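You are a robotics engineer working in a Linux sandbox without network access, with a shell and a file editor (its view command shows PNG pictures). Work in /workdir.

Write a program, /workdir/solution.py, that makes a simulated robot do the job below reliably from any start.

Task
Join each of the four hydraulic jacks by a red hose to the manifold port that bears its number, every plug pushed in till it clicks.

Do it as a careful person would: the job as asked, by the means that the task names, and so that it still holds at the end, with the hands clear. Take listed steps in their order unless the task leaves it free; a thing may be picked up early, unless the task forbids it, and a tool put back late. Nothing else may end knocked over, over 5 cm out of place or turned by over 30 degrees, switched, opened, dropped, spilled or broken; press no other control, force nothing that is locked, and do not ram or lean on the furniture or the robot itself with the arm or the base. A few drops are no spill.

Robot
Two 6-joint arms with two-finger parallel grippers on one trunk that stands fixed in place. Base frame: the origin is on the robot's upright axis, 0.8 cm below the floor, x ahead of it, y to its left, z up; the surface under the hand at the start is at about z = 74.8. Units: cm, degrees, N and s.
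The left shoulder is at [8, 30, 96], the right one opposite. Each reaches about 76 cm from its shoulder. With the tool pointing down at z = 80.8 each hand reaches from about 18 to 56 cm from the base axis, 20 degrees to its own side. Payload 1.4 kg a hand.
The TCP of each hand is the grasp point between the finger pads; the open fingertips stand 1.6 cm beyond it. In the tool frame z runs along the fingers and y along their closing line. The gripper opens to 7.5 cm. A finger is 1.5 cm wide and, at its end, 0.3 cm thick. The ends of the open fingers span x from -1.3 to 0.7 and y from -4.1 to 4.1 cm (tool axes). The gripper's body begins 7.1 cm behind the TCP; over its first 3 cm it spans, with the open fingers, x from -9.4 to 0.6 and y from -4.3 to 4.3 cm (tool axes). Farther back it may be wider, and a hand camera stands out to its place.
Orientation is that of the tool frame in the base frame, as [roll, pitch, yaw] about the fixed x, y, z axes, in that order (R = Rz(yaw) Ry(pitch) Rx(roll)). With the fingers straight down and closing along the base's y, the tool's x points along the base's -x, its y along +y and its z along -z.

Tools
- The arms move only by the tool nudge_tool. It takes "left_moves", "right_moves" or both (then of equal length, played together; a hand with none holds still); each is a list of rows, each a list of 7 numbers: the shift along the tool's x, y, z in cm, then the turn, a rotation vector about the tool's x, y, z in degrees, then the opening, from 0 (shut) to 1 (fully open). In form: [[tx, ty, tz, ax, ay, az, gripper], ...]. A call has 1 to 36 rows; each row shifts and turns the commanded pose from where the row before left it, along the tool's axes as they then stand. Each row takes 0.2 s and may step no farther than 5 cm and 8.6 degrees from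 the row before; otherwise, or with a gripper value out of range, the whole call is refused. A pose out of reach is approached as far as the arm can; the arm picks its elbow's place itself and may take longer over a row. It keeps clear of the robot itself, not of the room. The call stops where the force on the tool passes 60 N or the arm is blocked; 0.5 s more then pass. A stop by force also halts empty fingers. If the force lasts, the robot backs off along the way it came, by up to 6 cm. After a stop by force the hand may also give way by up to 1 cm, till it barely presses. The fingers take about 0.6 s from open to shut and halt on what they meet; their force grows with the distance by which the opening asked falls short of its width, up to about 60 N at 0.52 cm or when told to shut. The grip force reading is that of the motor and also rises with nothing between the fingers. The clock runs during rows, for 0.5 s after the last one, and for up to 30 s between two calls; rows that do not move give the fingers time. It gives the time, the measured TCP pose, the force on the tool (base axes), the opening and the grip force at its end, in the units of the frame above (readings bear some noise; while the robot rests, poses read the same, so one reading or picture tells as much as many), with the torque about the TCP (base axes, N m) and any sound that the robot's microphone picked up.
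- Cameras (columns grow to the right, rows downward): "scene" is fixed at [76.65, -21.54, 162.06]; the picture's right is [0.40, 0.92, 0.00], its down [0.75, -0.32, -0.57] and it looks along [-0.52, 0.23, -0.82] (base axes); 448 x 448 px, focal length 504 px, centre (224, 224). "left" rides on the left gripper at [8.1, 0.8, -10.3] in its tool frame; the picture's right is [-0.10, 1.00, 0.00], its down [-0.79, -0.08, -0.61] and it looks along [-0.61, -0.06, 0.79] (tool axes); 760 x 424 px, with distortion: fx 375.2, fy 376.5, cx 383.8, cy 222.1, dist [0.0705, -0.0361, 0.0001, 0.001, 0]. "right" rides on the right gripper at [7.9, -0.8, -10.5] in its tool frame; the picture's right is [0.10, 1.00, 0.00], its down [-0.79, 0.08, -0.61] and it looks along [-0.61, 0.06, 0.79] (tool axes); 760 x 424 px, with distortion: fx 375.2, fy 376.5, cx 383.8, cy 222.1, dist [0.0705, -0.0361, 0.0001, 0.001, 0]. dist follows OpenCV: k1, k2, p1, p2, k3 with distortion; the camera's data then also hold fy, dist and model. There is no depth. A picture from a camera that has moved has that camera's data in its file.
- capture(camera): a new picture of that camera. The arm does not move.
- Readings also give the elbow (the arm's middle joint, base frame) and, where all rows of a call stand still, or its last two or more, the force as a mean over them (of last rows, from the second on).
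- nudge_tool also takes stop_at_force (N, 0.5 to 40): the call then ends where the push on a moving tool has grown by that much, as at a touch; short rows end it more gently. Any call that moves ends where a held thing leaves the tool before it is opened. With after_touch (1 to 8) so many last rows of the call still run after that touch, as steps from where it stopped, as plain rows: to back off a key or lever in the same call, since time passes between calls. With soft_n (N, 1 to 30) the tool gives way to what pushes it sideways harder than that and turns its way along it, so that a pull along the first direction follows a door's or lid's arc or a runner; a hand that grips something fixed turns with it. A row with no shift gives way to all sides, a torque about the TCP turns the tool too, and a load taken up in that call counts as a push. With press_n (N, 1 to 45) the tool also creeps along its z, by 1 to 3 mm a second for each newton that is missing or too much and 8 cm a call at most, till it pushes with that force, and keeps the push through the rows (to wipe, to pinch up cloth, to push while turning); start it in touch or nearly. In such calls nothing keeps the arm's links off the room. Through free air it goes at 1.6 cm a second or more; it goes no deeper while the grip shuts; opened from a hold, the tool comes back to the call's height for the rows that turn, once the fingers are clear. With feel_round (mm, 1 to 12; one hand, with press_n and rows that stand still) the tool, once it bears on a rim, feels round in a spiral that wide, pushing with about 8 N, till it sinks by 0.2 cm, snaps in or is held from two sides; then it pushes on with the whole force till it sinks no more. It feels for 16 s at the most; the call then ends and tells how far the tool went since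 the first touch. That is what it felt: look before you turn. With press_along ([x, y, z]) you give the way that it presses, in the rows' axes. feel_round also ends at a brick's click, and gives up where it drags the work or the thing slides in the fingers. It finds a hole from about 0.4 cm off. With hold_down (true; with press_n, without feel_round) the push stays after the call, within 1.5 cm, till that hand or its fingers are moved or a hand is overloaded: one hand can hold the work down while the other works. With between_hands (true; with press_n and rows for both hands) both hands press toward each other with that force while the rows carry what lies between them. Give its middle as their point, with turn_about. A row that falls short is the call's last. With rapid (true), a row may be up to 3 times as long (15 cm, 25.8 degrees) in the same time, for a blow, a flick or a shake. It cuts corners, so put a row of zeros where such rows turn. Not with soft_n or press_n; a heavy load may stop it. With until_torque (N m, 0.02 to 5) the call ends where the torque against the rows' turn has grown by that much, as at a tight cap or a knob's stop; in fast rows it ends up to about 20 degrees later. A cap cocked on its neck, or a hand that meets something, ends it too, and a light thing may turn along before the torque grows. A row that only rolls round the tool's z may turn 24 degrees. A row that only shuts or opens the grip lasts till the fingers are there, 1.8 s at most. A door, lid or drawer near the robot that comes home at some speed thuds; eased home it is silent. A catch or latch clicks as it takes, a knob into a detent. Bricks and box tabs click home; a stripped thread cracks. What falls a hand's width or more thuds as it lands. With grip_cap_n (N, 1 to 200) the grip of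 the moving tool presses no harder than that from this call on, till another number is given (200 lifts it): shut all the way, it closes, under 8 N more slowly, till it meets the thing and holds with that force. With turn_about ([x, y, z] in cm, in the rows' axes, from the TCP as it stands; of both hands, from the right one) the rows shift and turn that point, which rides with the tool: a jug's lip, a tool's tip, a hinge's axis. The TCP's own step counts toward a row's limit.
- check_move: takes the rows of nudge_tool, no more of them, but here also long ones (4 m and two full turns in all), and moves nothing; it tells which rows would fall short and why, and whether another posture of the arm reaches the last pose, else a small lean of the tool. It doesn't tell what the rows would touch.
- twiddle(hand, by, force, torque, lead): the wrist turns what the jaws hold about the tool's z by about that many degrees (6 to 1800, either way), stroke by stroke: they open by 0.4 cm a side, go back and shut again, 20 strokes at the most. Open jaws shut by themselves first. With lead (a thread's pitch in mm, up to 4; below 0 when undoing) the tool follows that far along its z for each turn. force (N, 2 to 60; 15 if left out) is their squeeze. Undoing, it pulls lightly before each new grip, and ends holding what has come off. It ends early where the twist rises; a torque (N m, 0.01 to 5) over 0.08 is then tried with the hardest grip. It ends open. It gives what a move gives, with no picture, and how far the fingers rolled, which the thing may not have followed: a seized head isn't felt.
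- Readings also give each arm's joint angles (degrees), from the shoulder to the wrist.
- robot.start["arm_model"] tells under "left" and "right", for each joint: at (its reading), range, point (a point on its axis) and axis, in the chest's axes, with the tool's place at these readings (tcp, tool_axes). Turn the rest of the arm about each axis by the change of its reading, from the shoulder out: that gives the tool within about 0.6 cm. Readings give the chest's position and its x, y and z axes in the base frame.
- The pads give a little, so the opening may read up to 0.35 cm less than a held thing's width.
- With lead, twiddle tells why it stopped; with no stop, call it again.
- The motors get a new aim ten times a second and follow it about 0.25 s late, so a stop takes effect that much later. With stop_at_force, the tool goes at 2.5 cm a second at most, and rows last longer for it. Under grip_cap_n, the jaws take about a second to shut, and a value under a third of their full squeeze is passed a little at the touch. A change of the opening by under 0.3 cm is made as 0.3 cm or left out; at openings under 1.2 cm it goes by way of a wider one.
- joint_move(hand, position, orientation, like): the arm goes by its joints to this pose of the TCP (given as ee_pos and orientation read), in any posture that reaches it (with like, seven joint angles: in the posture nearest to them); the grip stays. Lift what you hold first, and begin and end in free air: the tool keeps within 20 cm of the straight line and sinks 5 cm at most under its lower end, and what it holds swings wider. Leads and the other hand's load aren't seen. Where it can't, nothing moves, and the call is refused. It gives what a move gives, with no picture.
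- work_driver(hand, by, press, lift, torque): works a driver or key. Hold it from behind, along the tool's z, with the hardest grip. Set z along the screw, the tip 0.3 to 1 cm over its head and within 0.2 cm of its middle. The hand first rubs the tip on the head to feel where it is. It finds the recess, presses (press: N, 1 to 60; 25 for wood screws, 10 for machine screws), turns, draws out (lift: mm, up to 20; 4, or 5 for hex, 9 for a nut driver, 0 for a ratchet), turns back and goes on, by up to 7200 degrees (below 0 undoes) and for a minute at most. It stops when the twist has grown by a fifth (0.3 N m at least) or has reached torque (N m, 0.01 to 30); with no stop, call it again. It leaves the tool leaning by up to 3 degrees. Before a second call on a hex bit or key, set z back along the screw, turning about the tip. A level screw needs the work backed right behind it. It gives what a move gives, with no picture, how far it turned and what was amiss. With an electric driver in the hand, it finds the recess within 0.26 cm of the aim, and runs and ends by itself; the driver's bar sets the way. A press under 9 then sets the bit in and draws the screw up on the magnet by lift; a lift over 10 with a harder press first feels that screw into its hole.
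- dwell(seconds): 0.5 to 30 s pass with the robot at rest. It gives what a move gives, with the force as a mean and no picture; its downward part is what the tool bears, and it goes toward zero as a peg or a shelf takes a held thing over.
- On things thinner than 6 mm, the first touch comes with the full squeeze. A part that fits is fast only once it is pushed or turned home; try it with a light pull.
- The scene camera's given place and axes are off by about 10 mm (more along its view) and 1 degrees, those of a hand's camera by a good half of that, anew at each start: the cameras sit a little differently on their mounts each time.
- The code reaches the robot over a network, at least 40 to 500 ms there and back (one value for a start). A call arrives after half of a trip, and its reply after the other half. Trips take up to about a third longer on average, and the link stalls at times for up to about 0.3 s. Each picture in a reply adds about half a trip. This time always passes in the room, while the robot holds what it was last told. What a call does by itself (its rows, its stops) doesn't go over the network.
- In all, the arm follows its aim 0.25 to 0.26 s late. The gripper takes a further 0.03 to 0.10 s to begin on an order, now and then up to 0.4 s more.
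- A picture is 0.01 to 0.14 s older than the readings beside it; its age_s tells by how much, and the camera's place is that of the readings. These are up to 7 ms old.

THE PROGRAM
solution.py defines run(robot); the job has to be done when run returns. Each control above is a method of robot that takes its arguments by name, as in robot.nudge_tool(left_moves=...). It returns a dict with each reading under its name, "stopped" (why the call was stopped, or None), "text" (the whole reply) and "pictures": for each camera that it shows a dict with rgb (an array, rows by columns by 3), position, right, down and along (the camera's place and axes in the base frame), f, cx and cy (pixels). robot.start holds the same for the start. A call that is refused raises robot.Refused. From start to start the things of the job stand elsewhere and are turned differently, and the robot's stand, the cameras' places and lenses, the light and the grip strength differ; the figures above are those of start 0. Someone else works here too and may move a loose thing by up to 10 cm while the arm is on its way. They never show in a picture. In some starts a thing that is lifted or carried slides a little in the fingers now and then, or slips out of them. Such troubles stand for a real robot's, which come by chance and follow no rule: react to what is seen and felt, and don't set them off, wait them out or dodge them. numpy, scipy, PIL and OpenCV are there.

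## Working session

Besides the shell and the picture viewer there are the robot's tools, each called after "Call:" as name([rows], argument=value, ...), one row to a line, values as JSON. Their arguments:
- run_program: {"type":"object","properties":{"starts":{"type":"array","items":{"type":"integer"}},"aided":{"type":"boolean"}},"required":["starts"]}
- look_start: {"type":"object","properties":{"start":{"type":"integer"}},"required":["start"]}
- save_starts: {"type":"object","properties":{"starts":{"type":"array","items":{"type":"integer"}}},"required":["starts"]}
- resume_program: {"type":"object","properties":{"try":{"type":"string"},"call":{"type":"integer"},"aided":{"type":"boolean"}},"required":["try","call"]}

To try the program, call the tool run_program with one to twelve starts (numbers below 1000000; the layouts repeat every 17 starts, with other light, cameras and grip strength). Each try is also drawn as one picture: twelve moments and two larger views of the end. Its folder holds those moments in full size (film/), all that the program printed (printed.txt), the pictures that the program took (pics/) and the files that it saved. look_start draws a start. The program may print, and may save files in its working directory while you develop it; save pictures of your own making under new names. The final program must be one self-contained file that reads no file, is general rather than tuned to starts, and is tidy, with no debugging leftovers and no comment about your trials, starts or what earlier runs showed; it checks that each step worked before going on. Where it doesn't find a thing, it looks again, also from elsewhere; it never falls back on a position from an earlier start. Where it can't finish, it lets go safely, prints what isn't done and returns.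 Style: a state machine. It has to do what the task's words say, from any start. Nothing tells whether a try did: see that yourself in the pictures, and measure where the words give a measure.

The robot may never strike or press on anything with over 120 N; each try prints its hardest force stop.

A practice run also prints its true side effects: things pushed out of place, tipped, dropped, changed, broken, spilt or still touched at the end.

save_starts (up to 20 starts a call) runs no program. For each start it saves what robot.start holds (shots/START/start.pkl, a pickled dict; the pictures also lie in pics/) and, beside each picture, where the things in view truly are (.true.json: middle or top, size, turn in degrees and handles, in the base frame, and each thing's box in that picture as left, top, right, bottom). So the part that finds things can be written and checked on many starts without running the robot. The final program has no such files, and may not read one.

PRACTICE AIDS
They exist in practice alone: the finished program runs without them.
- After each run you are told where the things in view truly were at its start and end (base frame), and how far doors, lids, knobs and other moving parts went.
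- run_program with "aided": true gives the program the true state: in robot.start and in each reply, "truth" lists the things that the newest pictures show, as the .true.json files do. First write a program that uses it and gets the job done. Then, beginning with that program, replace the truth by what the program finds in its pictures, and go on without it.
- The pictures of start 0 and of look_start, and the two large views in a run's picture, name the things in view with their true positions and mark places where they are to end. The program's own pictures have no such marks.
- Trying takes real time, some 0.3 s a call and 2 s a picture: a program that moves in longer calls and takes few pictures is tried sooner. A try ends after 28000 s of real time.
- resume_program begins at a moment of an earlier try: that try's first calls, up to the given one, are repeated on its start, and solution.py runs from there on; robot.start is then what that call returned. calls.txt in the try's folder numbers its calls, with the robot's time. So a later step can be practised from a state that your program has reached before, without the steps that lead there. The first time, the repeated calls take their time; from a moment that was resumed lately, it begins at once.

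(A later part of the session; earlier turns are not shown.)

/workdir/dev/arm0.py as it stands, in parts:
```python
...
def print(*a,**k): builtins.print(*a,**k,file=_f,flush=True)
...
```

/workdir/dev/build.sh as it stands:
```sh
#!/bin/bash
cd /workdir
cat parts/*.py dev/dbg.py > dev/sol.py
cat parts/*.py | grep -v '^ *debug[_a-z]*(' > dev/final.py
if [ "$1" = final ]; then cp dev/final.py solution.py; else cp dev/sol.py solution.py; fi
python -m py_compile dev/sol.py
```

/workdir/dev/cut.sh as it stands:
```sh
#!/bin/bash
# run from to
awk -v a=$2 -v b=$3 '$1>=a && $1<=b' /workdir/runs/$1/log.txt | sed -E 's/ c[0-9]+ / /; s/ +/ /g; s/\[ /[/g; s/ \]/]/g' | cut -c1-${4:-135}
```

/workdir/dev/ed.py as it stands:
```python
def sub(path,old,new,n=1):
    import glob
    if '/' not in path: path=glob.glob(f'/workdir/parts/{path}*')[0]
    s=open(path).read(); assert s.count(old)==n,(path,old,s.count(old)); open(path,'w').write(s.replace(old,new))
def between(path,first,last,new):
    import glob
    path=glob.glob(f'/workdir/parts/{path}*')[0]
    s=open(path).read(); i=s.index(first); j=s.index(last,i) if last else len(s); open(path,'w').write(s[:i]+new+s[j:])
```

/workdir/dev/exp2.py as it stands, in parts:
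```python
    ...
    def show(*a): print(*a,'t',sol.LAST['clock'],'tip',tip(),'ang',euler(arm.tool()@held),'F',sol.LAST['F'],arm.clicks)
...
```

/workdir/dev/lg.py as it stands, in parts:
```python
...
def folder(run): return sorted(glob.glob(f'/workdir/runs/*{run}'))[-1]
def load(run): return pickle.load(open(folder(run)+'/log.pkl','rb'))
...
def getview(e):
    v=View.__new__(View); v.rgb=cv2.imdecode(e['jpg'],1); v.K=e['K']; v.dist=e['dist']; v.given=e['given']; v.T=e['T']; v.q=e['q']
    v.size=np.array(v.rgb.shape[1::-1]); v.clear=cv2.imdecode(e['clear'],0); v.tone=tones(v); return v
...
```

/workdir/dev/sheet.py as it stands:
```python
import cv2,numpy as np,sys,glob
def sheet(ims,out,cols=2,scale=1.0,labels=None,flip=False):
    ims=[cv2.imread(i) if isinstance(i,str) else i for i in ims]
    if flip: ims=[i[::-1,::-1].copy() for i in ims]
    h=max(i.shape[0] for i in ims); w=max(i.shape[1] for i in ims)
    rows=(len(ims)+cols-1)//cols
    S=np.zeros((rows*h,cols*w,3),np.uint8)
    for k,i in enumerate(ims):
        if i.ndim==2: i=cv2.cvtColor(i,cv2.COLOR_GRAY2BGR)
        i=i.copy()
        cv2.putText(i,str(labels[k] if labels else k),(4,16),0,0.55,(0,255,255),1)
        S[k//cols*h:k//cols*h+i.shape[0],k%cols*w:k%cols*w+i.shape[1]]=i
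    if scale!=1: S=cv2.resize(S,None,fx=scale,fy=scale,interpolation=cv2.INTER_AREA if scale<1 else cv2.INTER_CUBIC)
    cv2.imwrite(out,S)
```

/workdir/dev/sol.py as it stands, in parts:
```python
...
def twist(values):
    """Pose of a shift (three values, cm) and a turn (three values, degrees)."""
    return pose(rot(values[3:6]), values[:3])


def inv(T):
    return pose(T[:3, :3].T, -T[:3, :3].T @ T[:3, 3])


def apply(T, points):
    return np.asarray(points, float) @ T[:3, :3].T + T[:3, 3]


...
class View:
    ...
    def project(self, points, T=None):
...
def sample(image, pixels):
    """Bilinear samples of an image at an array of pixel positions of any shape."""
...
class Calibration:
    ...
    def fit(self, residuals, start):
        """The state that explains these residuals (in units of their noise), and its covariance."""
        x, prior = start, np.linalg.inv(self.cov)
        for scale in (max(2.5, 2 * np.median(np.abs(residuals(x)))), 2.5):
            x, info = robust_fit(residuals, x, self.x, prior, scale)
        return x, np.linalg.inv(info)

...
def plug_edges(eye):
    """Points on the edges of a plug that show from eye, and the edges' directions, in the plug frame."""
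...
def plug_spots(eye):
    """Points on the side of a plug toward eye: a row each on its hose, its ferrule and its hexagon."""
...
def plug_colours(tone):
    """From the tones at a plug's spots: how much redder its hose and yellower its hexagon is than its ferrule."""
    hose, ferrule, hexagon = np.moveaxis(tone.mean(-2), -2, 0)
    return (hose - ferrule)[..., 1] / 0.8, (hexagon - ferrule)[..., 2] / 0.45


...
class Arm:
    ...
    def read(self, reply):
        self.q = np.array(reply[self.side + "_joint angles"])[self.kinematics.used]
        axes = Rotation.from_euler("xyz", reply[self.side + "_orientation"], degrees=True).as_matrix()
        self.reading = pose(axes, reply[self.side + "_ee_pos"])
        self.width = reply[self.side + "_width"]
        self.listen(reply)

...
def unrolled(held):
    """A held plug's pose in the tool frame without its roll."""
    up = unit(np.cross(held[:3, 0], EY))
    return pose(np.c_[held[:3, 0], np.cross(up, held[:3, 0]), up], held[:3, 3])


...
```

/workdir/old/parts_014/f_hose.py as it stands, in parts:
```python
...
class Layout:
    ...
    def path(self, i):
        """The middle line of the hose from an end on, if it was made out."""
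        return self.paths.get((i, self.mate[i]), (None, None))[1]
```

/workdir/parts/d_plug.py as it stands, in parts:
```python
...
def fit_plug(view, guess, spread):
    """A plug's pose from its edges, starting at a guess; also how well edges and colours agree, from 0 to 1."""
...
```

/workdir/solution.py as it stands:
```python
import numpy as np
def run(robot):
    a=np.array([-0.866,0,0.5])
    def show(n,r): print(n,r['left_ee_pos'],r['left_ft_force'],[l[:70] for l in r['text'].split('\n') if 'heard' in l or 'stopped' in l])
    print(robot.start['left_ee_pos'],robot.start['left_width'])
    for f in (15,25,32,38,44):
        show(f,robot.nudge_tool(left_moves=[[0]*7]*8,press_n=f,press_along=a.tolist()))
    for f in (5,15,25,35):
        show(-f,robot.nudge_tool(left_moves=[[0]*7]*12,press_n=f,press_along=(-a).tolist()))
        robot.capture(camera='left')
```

```bash
cd /workdir && bash dev/cut.sh 023_start31 425 522 125 | grep -v "down\|lying" | sed 's/ trim.*//; s/ w .*//' | head -60
```

```text
 427 v77 miss [-0.2 -0.05]
 435 v77 lifted [0.05 -0.03 0.14] 2.07
 435 v78 held q 0.86 n 3 tip [-1.77 -17.47 -0.3] ang [-6.57 0.15 0.47] H [1.21 0.01 -0.74] tilt 36.2
 435 v78 == carry right 4
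 438 v78 carried [-0.2 -0.61 -0.59]
 438 v79 held q 0.69 n 6 tip [-3.07 -0.51 1.29] ang [-4.39 6.69 2.31] H [0.98 0.06 -0.85] tilt 41.9
 438 v79 == align right 4
 441 v80 held q 0.69 n 5 tip [-2.07 -0.19 -0.43] ang [42.76 2.17 -0.12] H [0.93 0.06 -0.88] tilt 43.6
 444 v81 held q 0.68 n 4 tip [-1.14 0. -0.37] ang [52.16 1.31 -0.61] H [0.69 0.03 -0.87] tilt 44.7
 446 v82 held q 0.71 n 5 tip [-0.84 0.09 -0.14] ang [55.49 0.42 0.47] H [0.55 0.03 -0.86] tilt 44.7
 448 v83 held q 0.68 n 5 tip [-0.63 0.1 -0.35] ang [34.53 0.44 1.18] H [0.74 0.04 -0.87] tilt 44.3
 450 v84 held q 0.7 n 4 tip [-0.5 0.08 -0.04] ang [-3.87 -1.15 0.52] H [0.86 0.06 -0.83] tilt 42.5
 450 v84 == push right 4
 452 v85 held q 0.68 n 4 tip [-0.65 0.13 -0.42] ang [-1.1 1.74 1.16] H [0.7 0.07 -0.83] tilt 43.1
 455 v86 held q 0.7 n 4 tip [-0.2 0.33 -0.7] ang [32.77 2.63 1.12] H [0.78 0.07 -0.87] tilt 44.7
 457 v87 held q 0.68 n 4 tip [0.04 0.29 -0.64] ang [39.33 0.27 0.82] H [0.98 0.06 -0.88] tilt 43.5
 460 v87 push 3 () kept 3 click 0
 460 v88 held q 0.72 n 4 tip [-0.15 0.22 -0.68] ang [43.65 1.01 0.07] H [0.8 0.04 -0.88] tilt 44.2
 462 v88 push 7 () kept 7 click 0
 462 v89 held q 0.7 n 4 tip [-0.01 0.3 -0.6] ang [-1.03 0.02 0.89] H [0.87 0.06 -0.85] tilt 43.5
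 464 v89 == withdraw right 4
 464 v89 MISS 4
 464 v90 held q 0.72 n 4 tip [-0.11 0.32 -0.57] ang [0.2 -0.1 1.13] H [0.77 0.07 -0.84] tilt 43.3
 466 v91 held q 0.69 n 5 tip [-0.42 -0.16 0.51] ang [41.09 -1.99 -1.99] H [1. 0.05 -0.88] tilt 43.5
 469 v92 held q 0.7 n 5 tip [-1.8 -0.02 0.06] ang [-5.26 -1.22 0.33] H [0.98 0.07 -0.86] tilt 42.7
 469 v93 held q 0.7 n 5 tip [-1.89 -0. 0.1] ang [-4.3 -1.35 0.58] H [0.89 0.07 -0.83] tilt 42.6
 469 v93 == align right 4
 472 v94 held q 0.65 n 5 tip [-1.75 0.32 0.11] ang [35.43 1.04 0.32] H [0.88 0.06 -0.87] tilt 44.0
 474 v95 held q 0.68 n 4 tip [-1.05 -0.1 -0.4] ang [-2.53 -0.13 -0.3] H [0.84 0.06 -0.85] tilt 43.6
 477 v96 held q 0.7 n 4 tip [-0.6 -0.06 -0.13] ang [-4.65 0.03 0.28] H [0.79 0.06 -0.84] tilt 43.3
 479 v97 held q 0.72 n 4 tip [-0.49 0.02 -0.06] ang [-2.87 -0.22 0.66] H [0.88 0.07 -0.84] tilt 42.7
 479 v97 == push right 4
 482 v98 held q 0.73 n 4 tip [-0.15 0.21 -0.62] ang [41.57 2.41 0.06] H [0.97 0.05 -0.89] tilt 44.2
 484 v99 held q 0.72 n 4 tip [-0.1 0.34 -0.62] ang [0.82 1.13 2.03] H [0.92 0.07 -0.87] tilt 43.6
 487 v100 held q 0.73 n 4 tip [-0.09 0.33 -0.55] ang [0.11 0.09 0.85] H [0.91 0.07 -0.84] tilt 43.1
 489 v100 push 3 () kept 3 click 0
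 489 v101 held q 0.69 n 4 tip [-0.27 0.34 -0.6] ang [-0.08 1.37 0.63] H [0.74 0.07 -0.85] tilt 43.9
 491 v101 push 7 () kept 7 click 0
 491 v102 held q 0.72 n 4 tip [-0.08 0.34 -0.58] ang [0.42 1.04 -0.09] H [0.82 0.07 -0.84] tilt 43.8
 493 v102 == withdraw right 4
 493 v102 MISS 4
 493 v103 held q 0.7 n 4 tip [-0.17 0.37 -0.59] ang [0.87 1.67 0.28] H [0.76 0.07 -0.84] tilt 44.0
 496 v104 held q 0.64 n 4 tip [-0.8 -0.12 0.5] ang [39.5 -1.65 -1.73] H [0.96 0.06 -0.86] tilt 43.6
 498 v105 held q 0.68 n 5 tip [-1.63 0.05 0.04] ang [39.49 -0.27 -0.2] H [1.1 0.06 -0.89] tilt 43.6
 498 v106 held q 0.72 n 5 tip [-1.92 0.02 0.02] ang [-3.84 0.52 -0.44] H [0.81 0.04 -0.86] tilt 44.4
 498 v106 == align right 4
 501 v107 held q 0.7 n 5 tip [-1.81 0.15 -0.23] ang [-0.88 -0.28 1.47] H [0.83 0.07 -0.84] tilt 43.7
 504 v108 held q 0.72 n 4 tip [-0.98 -0.13 -0.46] ang [-1.76 0.01 -0.25] H [0.75 0.06 -0.82] tilt 43.6
 506 v109 held q 0.72 n 4 tip [-0.68 -0.11 -0.41] ang [-2.45 0.87 0.03] H [0.72 0.06 -0.84] tilt 44.2
 508 v110 held q 0.7 n 4 tip [-0.68 -0.1 -0.35] ang [-2.27 0.66 0.08] H [0.71 0.06 -0.83] tilt 43.9
 509 v111 held q 0.7 n 4 tip [-0.71 -0.12 -0.32] ang [-2.66 0.5 0.02] H [0.68 0.06 -0.82] tilt 43.7
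 511 v112 held q 0.72 n 4 tip [-0.65 -0.16 -0.32] ang [-2.92 -0.28 -0.36] H [0.73 0.04 -0.81] tilt 43.2
 514 v113 held q 0.71 n 4 tip [-0.43 -0.08 -0.35] ang [-3.17 -0.53 0.34] H [0.95 0.06 -0.84] tilt 42.8
 516 v114 held q 0.74 n 4 tip [-0.69 -0.02 -0.39] ang [-1.84 0.79 0.67] H [0.7 0.06 -0.83] tilt 43.9
 516 v114 == push right 4
 518 v115 held q 0.75 n 4 tip [-0.62 -0.15 -0.8] ang [40.21 1.62 0.03] H [0.8 0.05 -0.86] tilt 44.3
 520 v115 == withdraw right 4
 520 v115 MISS 4
 520 v116 held q 0.7 n 4 tip [-0.7 -0.14 -0.85] ang [-1.92 0.89 0.48] H [0.71 0.06 -0.83] tilt 43.9
```

```bash
cd /workdir && bash dev/build.sh && cat > dev/t_miss.py <<'EOF'
import glob,re,sys,numpy as np
num=lambda s:[float(x) for x in s.split()]
rows=[]
for f in sorted(sum([glob.glob(f'/workdir/runs/{p}*/log.txt') for p in sys.argv[1:]],[])):
    last=None; grip=None; first=None
    for l in open(f):
        m=re.search(r'v(\d+)\s+held q ([\d.]+) n (\d+) tip \[(.*?)\] ang \[(.*?)\] H \[(.*?)\] tilt ([-\d.]+) w ([\d.]+)',l)
        if m: last=re.sub(r' +',' ',l[l.index(' v'):].strip()); M=m; first=first or float(m[7])
        g=re.search(r'chose.* (\(.*?\)) (\d+)',l)
        if g: grip=g[1]+g[2]; first=None; last=None
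        if 'lifted' in l or 'carried' in l: mv=re.sub(r' +',' ',l[l.index(' v'):].strip())
        if '== push' in l: atpush=(last,M)
        if '== release' in l or '== withdraw' in l:
            rows.append(('withdraw' in l,float(atpush[1][7]),float(atpush[1][2]),float(atpush[1][8])))
            if 'withdraw' in l: print('MISS',f[-11:-8],l.split()[-1],grip,atpush[0])
        if '== recover' in l: print('REC ',f[-11:-8],l.split()[0],l.split()[-1],grip,mv,'|',last)
R=np.array(rows,float)
for a,b in ((20,28),(28,32),(32,35),(35,38),(38,41),(41,50)):
    k=(R[:,1]>=a)&(R[:,1]<b); print(a,b,k.sum(),R[k,0].sum(),R[k,2].mean().round(2) if k.any() else '')
EOF
python dev/t_miss.py 023 | sed 's/\[ /[/g; s/ \]/]/g; s/held //'
```

```text
MISS t17 1 (-24, 36)13 v72 q 0.59 n 6 tip [-0.39 -0.02 0.09] ang [31.06 0.31 0.18] H [1.64 -0.01 -0.72] tilt 46.1 w 2.06
REC  t17 276 1 (-24, 36)13 v65 carried [-0.06 0.06 -0.14] | v81 q 0.64 n 7 tip [-1.08 0.5 -0.01] ang [33.29 -0.03 0.19] H [2.26 0. -0.77] tilt 45.2 w 1.81
MISS t18 4 (0, 30)2 v61 q 0.89 n 5 tip [-0.37 -0.04 -0.] ang [-3.16 0.03 -0.16] H [1.4 -0. -0.8] tilt 29.6 w 2.09
REC  t18 522 0 (0, 30)0 v113 lifted [0.01 0.03 0.24] 0.0 | None
REC  t18 670 1 (0, 30)6 v140 lifted [-0.1 -0.02 -0.05] 2.12 | v141 q 0.96 n 4 tip [-12.08 -7.25 -0.6] ang [-0.15 1.8 -64.72] H [1.05 0. -1.31] tilt 21.5 w 2.12
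REC  t19 260 3 (0, 36)0 v50 carried [-0.05 0.28 -0.37] | v54 q 0.45 n 7 tip [-0.61 -0.03 0.55] ang [6.56 -3.13 -0.71] H [1.08 -0. -0.71] tilt 31.6 w 2.05
MISS t20 3 (0, 30)0 v39 q 0.79 n 7 tip [-0.34 -0.1 -0.06] ang [6.3 0.13 -0.37] H [1.2 -0.01 -0.88] tilt 29.6 w 2.04
MISS t20 3 (0, 30)0 v51 q 0.96 n 7 tip [-0.21 -0.07 0.] ang [6.81 0.06 0.22] H [1.16 -0.01 -0.87] tilt 29.5 w 2.04
REC  t23 435 3 (-12, 30)7 v120 lifted [0.1 -0.06 0.22] 0.0 | None
REC  t23 639 3 (0, 30)39 v148 lifted [-0.07 -0.01 0.23] 2.11 | v149 q 0.82 n 5 tip [-3.58 8.81 -0.81] ang [2.43 -0.49 -32.49] H [1.29 0.01 -1.39] tilt 29.8 w 2.11
REC  t23 775 1 (0, 36)0 v178 carried [0.13 -0.09 0.09] | v187 q 0.72 n 5 tip [-1.21 0.09 -0.36] ang [-1.84 3.36 0.61] H [0.44 -0.01 -0.88] tilt 46.8 w 2.11
REC  t23 805 1 (-24, 30)0 v190 lifted [-0.03 0.08 0.12] 2.54 | None
MISS t24 4 (0, 30)1 v50 q 0.91 n 5 tip [-0.52 0.03 0.04] ang [-6.22 0.38 0.01] H [1.37 -0.02 -0.77] tilt 29.9 w 2.08
MISS t25 0 (0, 30)0 v38 q 0.96 n 4 tip [-0.58 0.02 -0.05] ang [0.46 0.19 0.03] H [1.27 -0.01 -0.94] tilt 29.0 w 2.1
MISS t25 1 (0, 36)0 v85 q 0.91 n 5 tip [-0.49 0.04 0.1] ang [57.93 -0.02 0.08] H [1.11 0.01 -0.76] tilt 36.4 w 2.1
REC  t25 465 7 (0, 30)0 v116 carried [0.1 0.02 0.02] | v116 q 0.89 n 2 tip [-9.92 -7.3 -0.77] ang [-0.29 0.86 -18.7] H [1.3 0.01 -0.92] tilt 30.8 w 2.1
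REC  t25 554 4 (0, 36)1 v138 carried [-0.31 -0.43 -0.11] | v142 q 0.77 n 4 tip [-0.88 -0.35 -0.66] ang [-2.88 2.69 -0.94] H [0.24 0.04 -0.93] tilt 46.0 w 2.1
MISS t26 4 (0, 30)0 v42 q 0.83 n 7 tip [-0.55 -0.12 -0.07] ang [0.14 0.35 0.] H [1.2 0.06 -0.87] tilt 29.6 w 2.07
MISS t27 5 (0, 30)5 v110 q 0.96 n 6 tip [-0.45 -0. -0.05] ang [-0.42 0.86 -0.02] H [1.2 -0.01 -0.87] tilt 30.0 w 2.11
MISS t27 5 (0, 30)5 v125 q 0.98 n 6 tip [-0.48 0.04 -0.01] ang [-0.43 0.06 -0.24] H [1.2 -0.01 -0.9] tilt 29.5 w 2.11
MISS t27 4 (0, 30)5 v162 q 0.89 n 4 tip [-0.45 -0.06 0.] ang [-3.98 -0.19 -0.3] H [1.35 -0.01 -0.79] tilt 29.0 w 2.09
MISS t27 4 (0, 30)5 v175 q 0.91 n 4 tip [-0.44 -0.08 -0.08] ang [-4.12 0.28 -0.66] H [1.34 -0.01 -0.8] tilt 29.2 w 2.09
REC  t27 579 6 (0, 36)1 v202 carried [-0.12 0.11 0.07] | v205 q 0.72 n 5 tip [-1.62 -0.22 -0.35] ang [4.21 2.52 0.51] H [0.11 0.03 -0.91] tilt 46.1 w 2.11
REC  t31 154 0 (0, 30)0 v19 lifted [0.04 0.18 0.01] 0.0 | None
MISS t31 4 (0, 36)0 v84 q 0.7 n 4 tip [-0.5 0.08 -0.04] ang [-3.87 -1.15 0.52] H [0.86 0.06 -0.83] tilt 42.5 w 2.06
MISS t31 4 (0, 36)0 v97 q 0.72 n 4 tip [-0.49 0.02 -0.06] ang [-2.87 -0.22 0.66] H [0.88 0.07 -0.84] tilt 42.7 w 2.06
MISS t31 4 (0, 36)0 v114 q 0.74 n 4 tip [-0.69 -0.02 -0.39] ang [-1.84 0.79 0.67] H [0.7 0.06 -0.83] tilt 43.9 w 2.06
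MISS t31 4 (0, 36)0 v127 q 0.7 n 4 tip [-0.68 -0.15 0.12] ang [-3.52 -1. 1.5] H [0.71 0.07 -0.79] tilt 43.0 w 2.06
MISS t31 4 (0, 36)0 v144 q 0.69 n 4 tip [-0.44 0.09 -0.25] ang [39.5 -0. 0.12] H [0.91 0.07 -0.85] tilt 43.6 w 2.04
MISS t31 4 (0, 36)0 v161 q 0.71 n 4 tip [-0.53 -0.22 -0.23] ang [39.91 0.11 -0.19] H [0.87 0.05 -0.86] tilt 44.5 w 2.04
REC  t31 634 4 (0, 36)0 v78 carried [-0.2 -0.61 -0.59] | v169 q 0.7 n 5 tip [-1.44 0.07 0.06] ang [39.55 -0.67 0.21] H [1.13 0.05 -0.9] tilt 44.3 w 2.04
REC  t33 182 3 (0, 30)0 v33 carried [-0.01 0.18 -0.11] | v42 q 0.85 n 5 tip [-0.29 0.29 1.04] ang [60.3 -13.31 2.11] H [0.96 -0.01 -0.75] tilt 28.8 w 2.05
MISS t33 4 (0, 36)0 v153 q 0.98 n 5 tip [-0.47 0.04 -0.01] ang [-5.42 0.12 0.32] H [0.99 0. -0.47] tilt 33.6 w 2.05
20 28 3 0.0 0.88
28 32 89 10.0 0.92
32 35 4 1.0 0.94
35 38 7 1.0 0.93
38 41 0 0.0 
41 50 8 7.0 0.7
```

```bash
cd /workdir && cat dev/pm.py; cat > dev/hz.py <<'EOF'
import sys; sys.path.insert(0,'/workdir/dev')
from lg import *
ims=[];labs=[]
for a in sys.argv[1:]:
    r,ks=a.split(':'); L=load(r)
    for k in map(int,ks.split(',')):
        e=L[k]; v=getview(e); held=L[k+1]['held'] if L[k+1]['held'] is not None else e['held']; T=e['tool']@held
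        c=v.project(apply(e['tool'],[-1.2,0,1.3])).astype(int); x0,y0=c[0]-65,c[1]-65; S=3
        im=cv2.resize(v.rgb[y0:y0+130,x0:x0+130],None,fx=S,fy=S,interpolation=cv2.INTER_CUBIC)
        P,Tn=plug_edges(apply(inv(T),v.T[:3,3]))
        for p in v.project(apply(T,P)): cv2.circle(im,tuple(np.int32((p-[x0,y0]+0.5)*S)),1,(0,255,0),-1)
        ims.append(im); labs.append('%s:%d'%(r[-2:],k))
sheet(ims,'/workdir/v/show.png',4,1.0,labels=labs)
EOF
python dev/hz.py 023_start31:78,79,84,176 023_start27:202,203,204 023_start25:85 023_start17:65,66,72 023_start33:153
```

```text
import sys; sys.path.insert(0,'/workdir/dev')
from lg import *
ims=[];labs=[];C={}
for a in sys.argv[1:]:
    r,i=a.split(':'); 
    if r not in C: C[r]=load(r)
    e=C[r][int(i)]; v=getview(e); im=v.rgb[...,::-1].copy()
    for p in v.project(np.vstack([LABELS,MOUTHS])): cv2.drawMarker(im,tuple(np.int32(p)),(0,0,255),0,7)
    if e['marks'] is not None:
        for p in e['marks'][1]: cv2.circle(im,tuple(np.int32(p)),3,(0,255,0),1)
    if e['held'] is not None: overlay(im,v,e['tool']@e['held'])
    elif e['plug'] is not None: overlay(im,v,e['plug'],(255,0,255))
    ims.append(im); labs.append(a)
sheet(ims,'/workdir/v/show.png',min(2,len(ims)),1.0 if len(ims)<=4 else 0.8,labels=labs,flip=True)
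```

View /workdir/v/show.png

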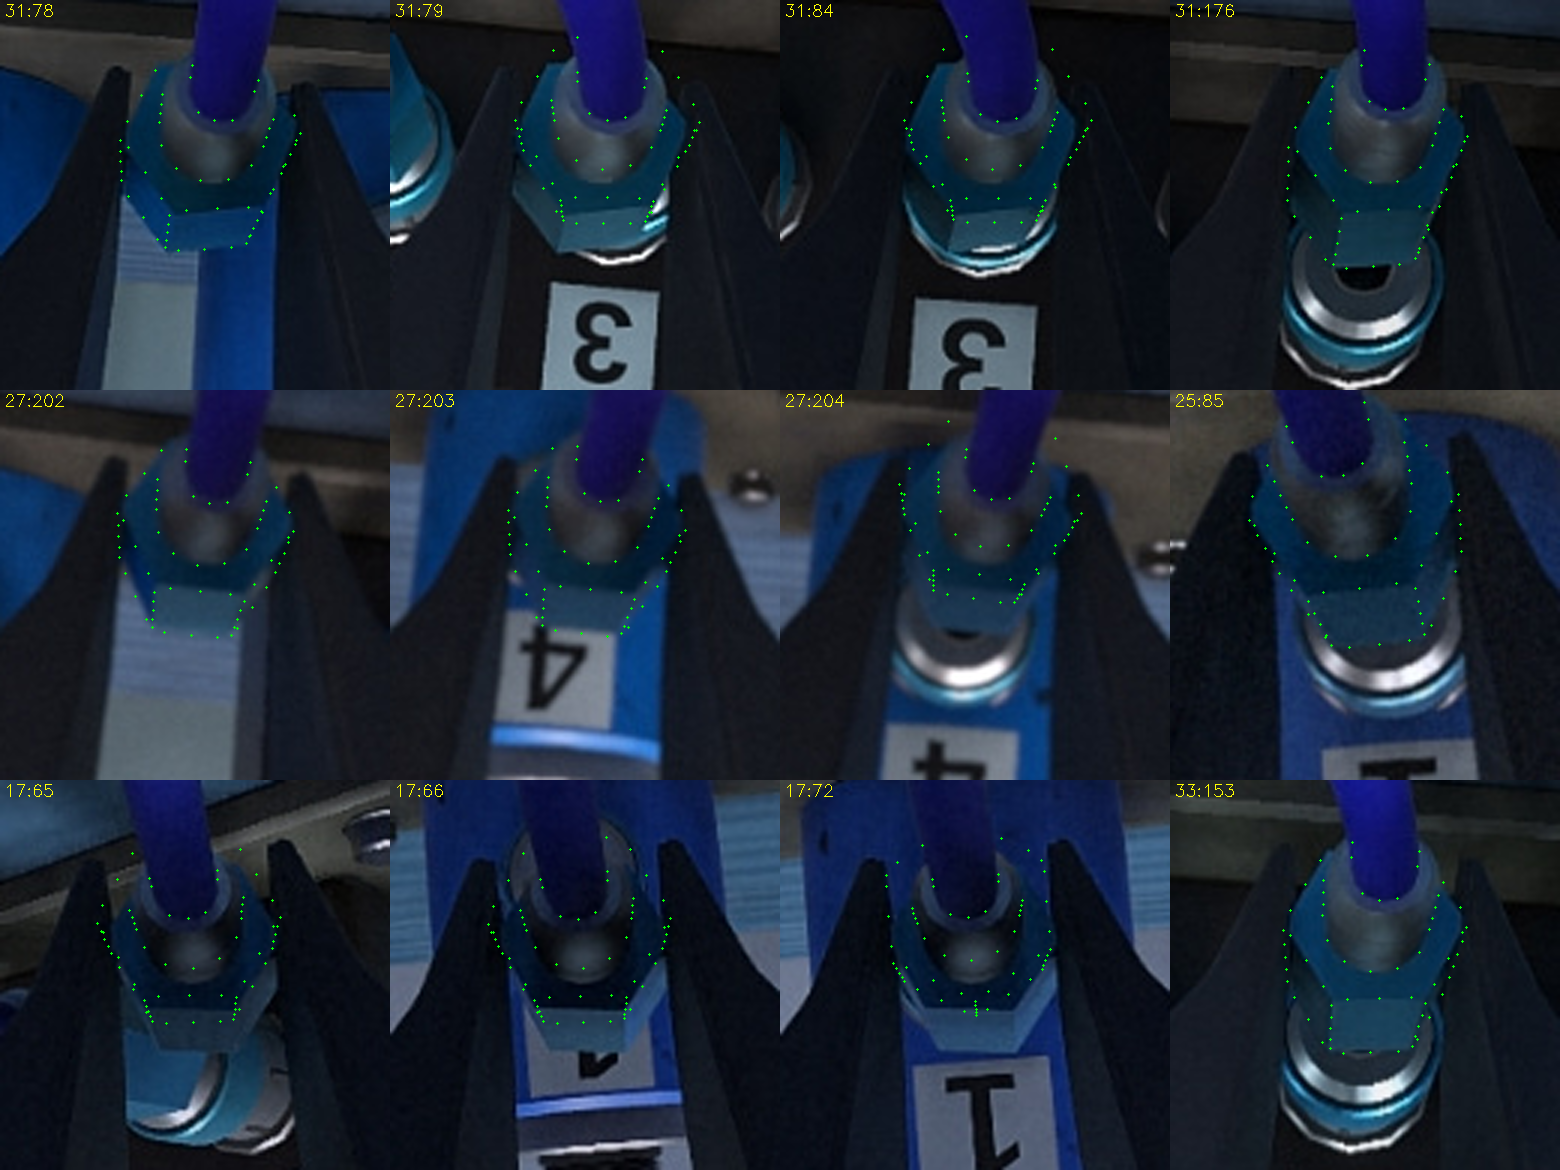

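```bash
cd /workdir && cat > dev/e3.py <<'EOF'
from ed import *
s=open('/workdir/parts/d_plug.py').read().rstrip('\n')
s+='''


def track_plug(view, last):
    """A held plug's pose and the quality of its fit, from where it last was.

    Seen from behind, it fits fairly well at a wrong pitch too, so each fit keeps near its own start."""
    best = fit_plug(view, last, [0.15, 0.08, 0.12, 4, 1.2, 1.5])
    for good, rolls, pitches in ((0.86, (0,), (-4, 0, 4)), (0.76, (0, 30), (-12, -7, -2, 2, 7))):
        if best[1] < good:
            fits = [fit_plug(view, last @ twist([0, 0, 0, roll, pitch, 0]), [0.45, 0.12, 0.35, 10, 1.2, 3])
                    for roll in rolls for pitch in pitches]
            best = max([best] + fits, key=lambda fit: fit[1] + 0.03 * (fit is best))
    return best
'''
open('/workdir/parts/d_plug.py','w').write(s)
EOF
cd dev && python e3.py && cd .. && bash dev/build.sh && cat > dev/t_track.py <<'EOF'
import sys,time; sys.path.insert(0,'/workdir/dev')
from lg import *
for r in sys.argv[1:]:
    L=load(r); old={}
    for l in open(folder(r)+'/log.txt'):
        m=re.search(r'v(\d+)\s+held q ([\d.]+).*tilt ([-\d.]+)',l)
        if m: old[int(m[1])]=float(m[2]),float(m[3])
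    held=None; rows=[]
    for k,e in enumerate(L):
        if e['held'] is None:
            if len(rows)>3:
                R=np.array(rows); print(r[-2:],'v%d n%d'%(k-len(rows),len(rows)),'old q %.2f min %.2f tilt %.1f sd %.1f | new q %.2f min %.2f tilt %.1f sd %.1f back sd %.2f  %.1fs'%(R[:,0].mean(),R[:,0].min(),R[:,1].mean(),R[:,1].std(),R[:,2].mean(),R[:,2].min(),R[:,3].mean(),R[:,3].std(),R[:,4].std(),R[:,5].mean()),flush=True)
            held=None; rows=[]; continue
        if len(rows)>15: continue
        if held is None: held=e['held']
        t=time.time(); T,q=track_plug(getview(e),e['tool']@held); held=inv(e['tool'])@T
        rows.append((*old[k],q,np.degrees(np.arcsin(held[2,0])),inv(unrolled(held))[0,3],time.time()-t))
EOF
export OMP_NUM_THREADS=1; echo 023_start31 023_start17 023_start27 023_start19 023_start33 023_start25 | xargs -P2 -n1 python dev/t_track.py | sort -V
```

```text
17 v15 n13 old q 0.93 min 0.77 tilt 29.4 sd 1.2 | new q 0.92 min 0.74 tilt 29.3 sd 1.2 back sd 0.04  0.2s
17 v32 n11 old q 0.93 min 0.85 tilt 28.9 sd 0.6 | new q 0.93 min 0.87 tilt 28.7 sd 0.6 back sd 0.05  0.1s
17 v48 n13 old q 0.94 min 0.87 tilt 29.3 sd 0.2 | new q 0.94 min 0.87 tilt 29.3 sd 0.2 back sd 0.02  0.1s
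17 v66 n16 old q 0.72 min 0.59 tilt 43.3 sd 2.5 | new q 0.75 min 0.67 tilt 37.6 sd 7.5 back sd 0.45  0.8s
17 v88 n12 old q 0.96 min 0.92 tilt 27.8 sd 0.4 | new q 0.93 min 0.89 tilt 28.0 sd 0.4 back sd 0.03  0.1s
17 v104 n11 old q 0.97 min 0.92 tilt 30.2 sd 0.6 | new q 0.97 min 0.92 tilt 30.2 sd 0.6 back sd 0.04  0.1s
17 v119 n16 old q 0.94 min 0.87 tilt 29.4 sd 0.8 | new q 0.91 min 0.85 tilt 29.7 sd 0.7 back sd 0.12  0.1s
19 v16 n12 old q 0.77 min 0.63 tilt 28.7 sd 0.9 | new q 0.76 min 0.68 tilt 27.6 sd 2.9 back sd 0.17  0.8s
19 v33 n12 old q 0.81 min 0.64 tilt 29.3 sd 0.7 | new q 0.81 min 0.63 tilt 28.8 sd 2.7 back sd 0.08  0.6s
19 v50 n5 old q 0.66 min 0.45 tilt 34.0 sd 1.3 | new q 0.79 min 0.71 tilt 44.2 sd 5.3 back sd 0.32  0.9s
19 v62 n13 old q 0.92 min 0.79 tilt 30.3 sd 1.2 | new q 0.91 min 0.82 tilt 30.3 sd 1.2 back sd 0.04  0.1s
19 v79 n12 old q 0.94 min 0.87 tilt 29.0 sd 0.7 | new q 0.92 min 0.87 tilt 29.1 sd 0.6 back sd 0.05  0.1s
19 v95 n13 old q 0.85 min 0.77 tilt 29.6 sd 0.5 | new q 0.85 min 0.73 tilt 29.8 sd 0.7 back sd 0.04  0.3s
19 v112 n12 old q 0.89 min 0.78 tilt 28.0 sd 1.3 | new q 0.88 min 0.79 tilt 28.1 sd 1.2 back sd 0.04  0.1s
19 v128 n11 old q 0.83 min 0.72 tilt 28.4 sd 1.2 | new q 0.81 min 0.75 tilt 29.7 sd 1.1 back sd 0.12  0.5s
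19 v144 n12 old q 0.84 min 0.74 tilt 28.3 sd 1.3 | new q 0.79 min 0.69 tilt 29.0 sd 0.9 back sd 0.06  0.6s
25 v15 n12 old q 0.88 min 0.79 tilt 29.8 sd 0.6 | new q 0.87 min 0.81 tilt 29.8 sd 1.2 back sd 0.07  0.2s
25 v42 n16 old q 0.92 min 0.87 tilt 28.9 sd 0.2 | new q 0.91 min 0.87 tilt 28.4 sd 0.7 back sd 0.03  0.1s
25 v62 n12 old q 0.85 min 0.70 tilt 37.6 sd 3.2 | new q 0.88 min 0.80 tilt 36.3 sd 0.4 back sd 0.06  0.2s
25 v90 n16 old q 0.93 min 0.85 tilt 36.1 sd 0.3 | new q 0.92 min 0.85 tilt 36.1 sd 0.3 back sd 0.06  0.1s
25 v120 n14 old q 0.92 min 0.87 tilt 28.9 sd 0.3 | new q 0.92 min 0.87 tilt 29.1 sd 0.3 back sd 0.06  0.1s
25 v138 n5 old q 0.85 min 0.66 tilt 39.7 sd 4.4 | new q 0.93 min 0.91 tilt 36.0 sd 0.3 back sd 0.10  0.1s
25 v146 n12 old q 0.92 min 0.87 tilt 29.9 sd 0.4 | new q 0.90 min 0.86 tilt 30.1 sd 0.4 back sd 0.05  0.1s
25 v162 n12 old q 0.93 min 0.83 tilt 29.6 sd 1.0 | new q 0.93 min 0.87 tilt 29.6 sd 0.6 back sd 0.06  0.1s
25 v178 n14 old q 0.91 min 0.87 tilt 30.0 sd 0.4 | new q 0.90 min 0.85 tilt 29.8 sd 0.3 back sd 0.03  0.1s
27 v16 n16 old q 0.92 min 0.87 tilt 28.4 sd 0.9 | new q 0.90 min 0.83 tilt 28.7 sd 0.6 back sd 0.08  0.2s
27 v36 n12 old q 0.89 min 0.76 tilt 29.5 sd 0.5 | new q 0.90 min 0.78 tilt 29.6 sd 0.5 back sd 0.10  0.1s
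27 v52 n12 old q 0.87 min 0.85 tilt 29.1 sd 0.7 | new q 0.88 min 0.85 tilt 28.8 sd 0.9 back sd 0.05  0.2s
27 v68 n12 old q 0.88 min 0.81 tilt 27.9 sd 0.6 | new q 0.87 min 0.81 tilt 28.3 sd 0.4 back sd 0.07  0.2s
27 v84 n12 old q 0.91 min 0.81 tilt 29.4 sd 0.5 | new q 0.91 min 0.85 tilt 29.8 sd 0.9 back sd 0.08  0.1s
27 v131 n16 old q 0.93 min 0.85 tilt 29.4 sd 0.2 | new q 0.92 min 0.89 tilt 29.3 sd 0.3 back sd 0.08  0.1s
27 v181 n16 old q 0.89 min 0.85 tilt 29.2 sd 0.3 | new q 0.91 min 0.87 tilt 29.1 sd 0.5 back sd 0.06  0.1s
27 v202 n4 old q 0.77 min 0.68 tilt 40.7 sd 4.5 | new q 0.92 min 0.89 tilt 36.1 sd 0.1 back sd 0.03  0.1s
27 v210 n14 old q 0.92 min 0.87 tilt 29.4 sd 1.0 | new q 0.90 min 0.85 tilt 29.4 sd 0.9 back sd 0.10  0.1s
31 v24 n12 old q 0.92 min 0.83 tilt 30.5 sd 0.5 | new q 0.93 min 0.83 tilt 30.5 sd 0.5 back sd 0.06  0.1s
31 v44 n12 old q 0.92 min 0.87 tilt 30.2 sd 0.4 | new q 0.89 min 0.85 tilt 30.0 sd 0.3 back sd 0.05  0.2s
31 v60 n14 old q 0.91 min 0.85 tilt 28.5 sd 0.9 | new q 0.89 min 0.85 tilt 28.7 sd 1.1 back sd 0.11  0.1s
31 v154 n16 old q 0.71 min 0.68 tilt 43.1 sd 2.0 | new q 0.89 min 0.81 tilt 35.6 sd 0.5 back sd 0.08  0.1s
31 v173 n11 old q 0.92 min 0.89 tilt 29.5 sd 0.9 | new q 0.90 min 0.84 tilt 29.4 sd 0.8 back sd 0.08  0.1s
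31 v188 n13 old q 0.93 min 0.85 tilt 29.3 sd 0.6 | new q 0.92 min 0.87 tilt 29.1 sd 0.8 back sd 0.07  0.1s
31 v205 n14 old q 0.89 min 0.85 tilt 28.9 sd 0.5 | new q 0.87 min 0.80 tilt 29.1 sd 0.5 back sd 0.08  0.2s
33 v16 n12 old q 0.89 min 0.82 tilt 29.9 sd 0.4 | new q 0.89 min 0.85 tilt 29.8 sd 0.4 back sd 0.06  0.2s
33 v33 n10 old q 0.84 min 0.73 tilt 32.6 sd 4.9 | new q 0.88 min 0.78 tilt 30.2 sd 0.4 back sd 0.14  0.2s
33 v46 n13 old q 0.91 min 0.85 tilt 30.7 sd 0.7 | new q 0.89 min 0.83 tilt 30.8 sd 0.4 back sd 0.08  0.2s
33 v63 n13 old q 0.94 min 0.87 tilt 29.8 sd 0.6 | new q 0.92 min 0.87 tilt 29.5 sd 0.6 back sd 0.04  0.1s
33 v85 n16 old q 0.85 min 0.70 tilt 33.1 sd 5.1 | new q 0.88 min 0.83 tilt 29.8 sd 0.9 back sd 0.05  0.2s
33 v109 n13 old q 0.89 min 0.81 tilt 29.3 sd 1.0 | new q 0.88 min 0.82 tilt 29.2 sd 0.6 back sd 0.11  0.2s
33 v127 n16 old q 0.90 min 0.78 tilt 30.0 sd 1.0 | new q 0.90 min 0.87 tilt 30.1 sd 0.6 back sd 0.09  0.1s
33 v159 n16 old q 0.95 min 0.85 tilt 33.5 sd 0.4 | new q 0.91 min 0.84 tilt 33.6 sd 0.3 back sd 0.06  0.1s
33 v180 n15 old q 0.92 min 0.85 tilt 34.9 sd 0.4 | new q 0.90 min 0.82 tilt 34.5 sd 1.0 back sd 0.11  0.2s
```

```bash
cd /workdir && cat > dev/e4.py <<'EOF'
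from ed import *
between('d_plug','def track_plug',None,'''def track_plug(view, last):
    """A held plug's pose and the quality of its fit, from where it last was.

    Seen from behind, it fits fairly well at a wrong pitch too, so a new pitch has to fit plainly better."""
    fits = [fit_plug(view, last, [0.15, 0.08, 0.12, 4, 1.2, 1.5])]
    for good, rolls, pitches in ((0.86, (0,), (-3, 0, 3)), (0.76, (0, 30), (-10, -5, 0, 5))):
        if max(quality for _, quality in fits) < good:
            fits += [fit_plug(view, last @ twist([0, 0, 0, roll, pitch, 0]), [0.45, 0.12, 0.35, 10, 1.2, 3])
                     for roll in rolls for pitch in pitches]
    return max(fits, key=lambda fit: fit[1] - 0.9 * np.linalg.norm((fit[0] - last)[:3, 0]))
''')
EOF
cd dev && python e4.py && cd .. && bash dev/build.sh && cat > dev/hz2.py <<'EOF'
import sys; sys.path.insert(0,'/workdir/dev')
from lg import *
ims=[];labs=[]
for a in sys.argv[1:]:
    r,k0,n=a.split(':'); L=load(r); k0=int(k0); held=L[k0]['held']
    for k in range(k0,k0+int(n)):
        e=L[k]; v=getview(e); T,q=track_plug(v,e['tool']@held); held=inv(e['tool'])@T
        c=v.project(apply(e['tool'],[-1.2,0,1.3])).astype(int); x0,y0=c[0]-65,c[1]-75; S=3
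        im=cv2.resize(v.rgb[y0:y0+110,x0:x0+130],None,fx=S,fy=S,interpolation=cv2.INTER_CUBIC); im=(255*(im/255)**0.7).astype(np.uint8)[...,::-1].copy()
        P,Tn=plug_edges(apply(inv(T),v.T[:3,3]))
        for p in v.project(apply(T,P)): cv2.circle(im,tuple(np.int32((p-[x0,y0]+0.5)*S)),1,(0,255,0),-1)
        sp=v.project(apply(T,plug_spots(apply(inv(T),v.T[:3,3]))))
        ims.append(im); labs.append('%s:%d q%.2f tilt %.1f back %.2f col %s'%(r[-2:],k,q,np.degrees(np.arcsin(held[2,0])),-inv(unrolled(held))[0,3],np.array(plug_colours(sample(v.tone,sp)))))
sheet(ims,'/workdir/v/show.png',4,1.0,labels=labs)
EOF
python dev/hz2.py 023_start19:49:4 023_start19:15:4 023_start17:65:4
```

```text
Traceback (most recent call last):
  File "/workdir/dev/hz2.py", line 7, in <module>
    e=L[k]; v=getview(e); T,q=track_plug(v,e['tool']@held); held=inv(e['tool'])@T
                                           ~~~~~~~~~^~~~~
ValueError: matmul: Input operand 1 does not have enough dimensions (has 0, gufunc core with signature (n?,k),(k,m?)->(n?,m?) requires 1)
```

View /workdir/v/show.png

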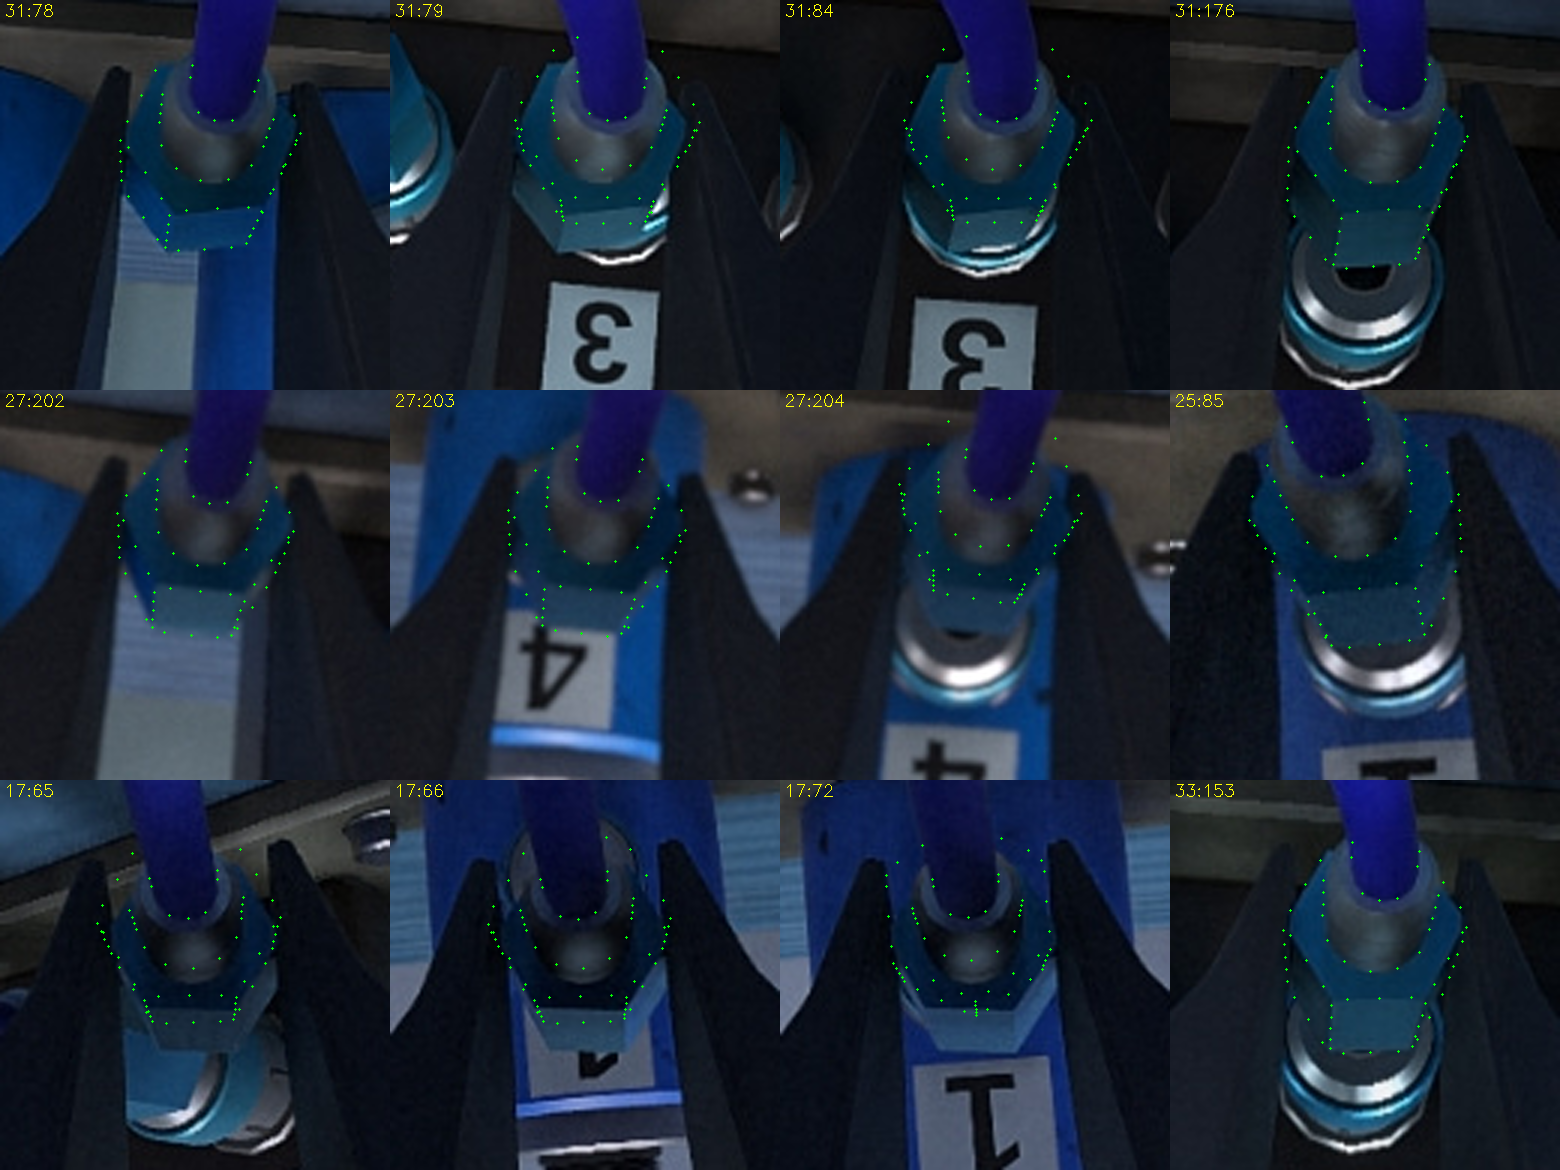

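```bash
cd /workdir && python dev/hz2.py 023_start19:50:4 023_start19:16:4 023_start17:65:4 && echo ok
```

```text
ok
```

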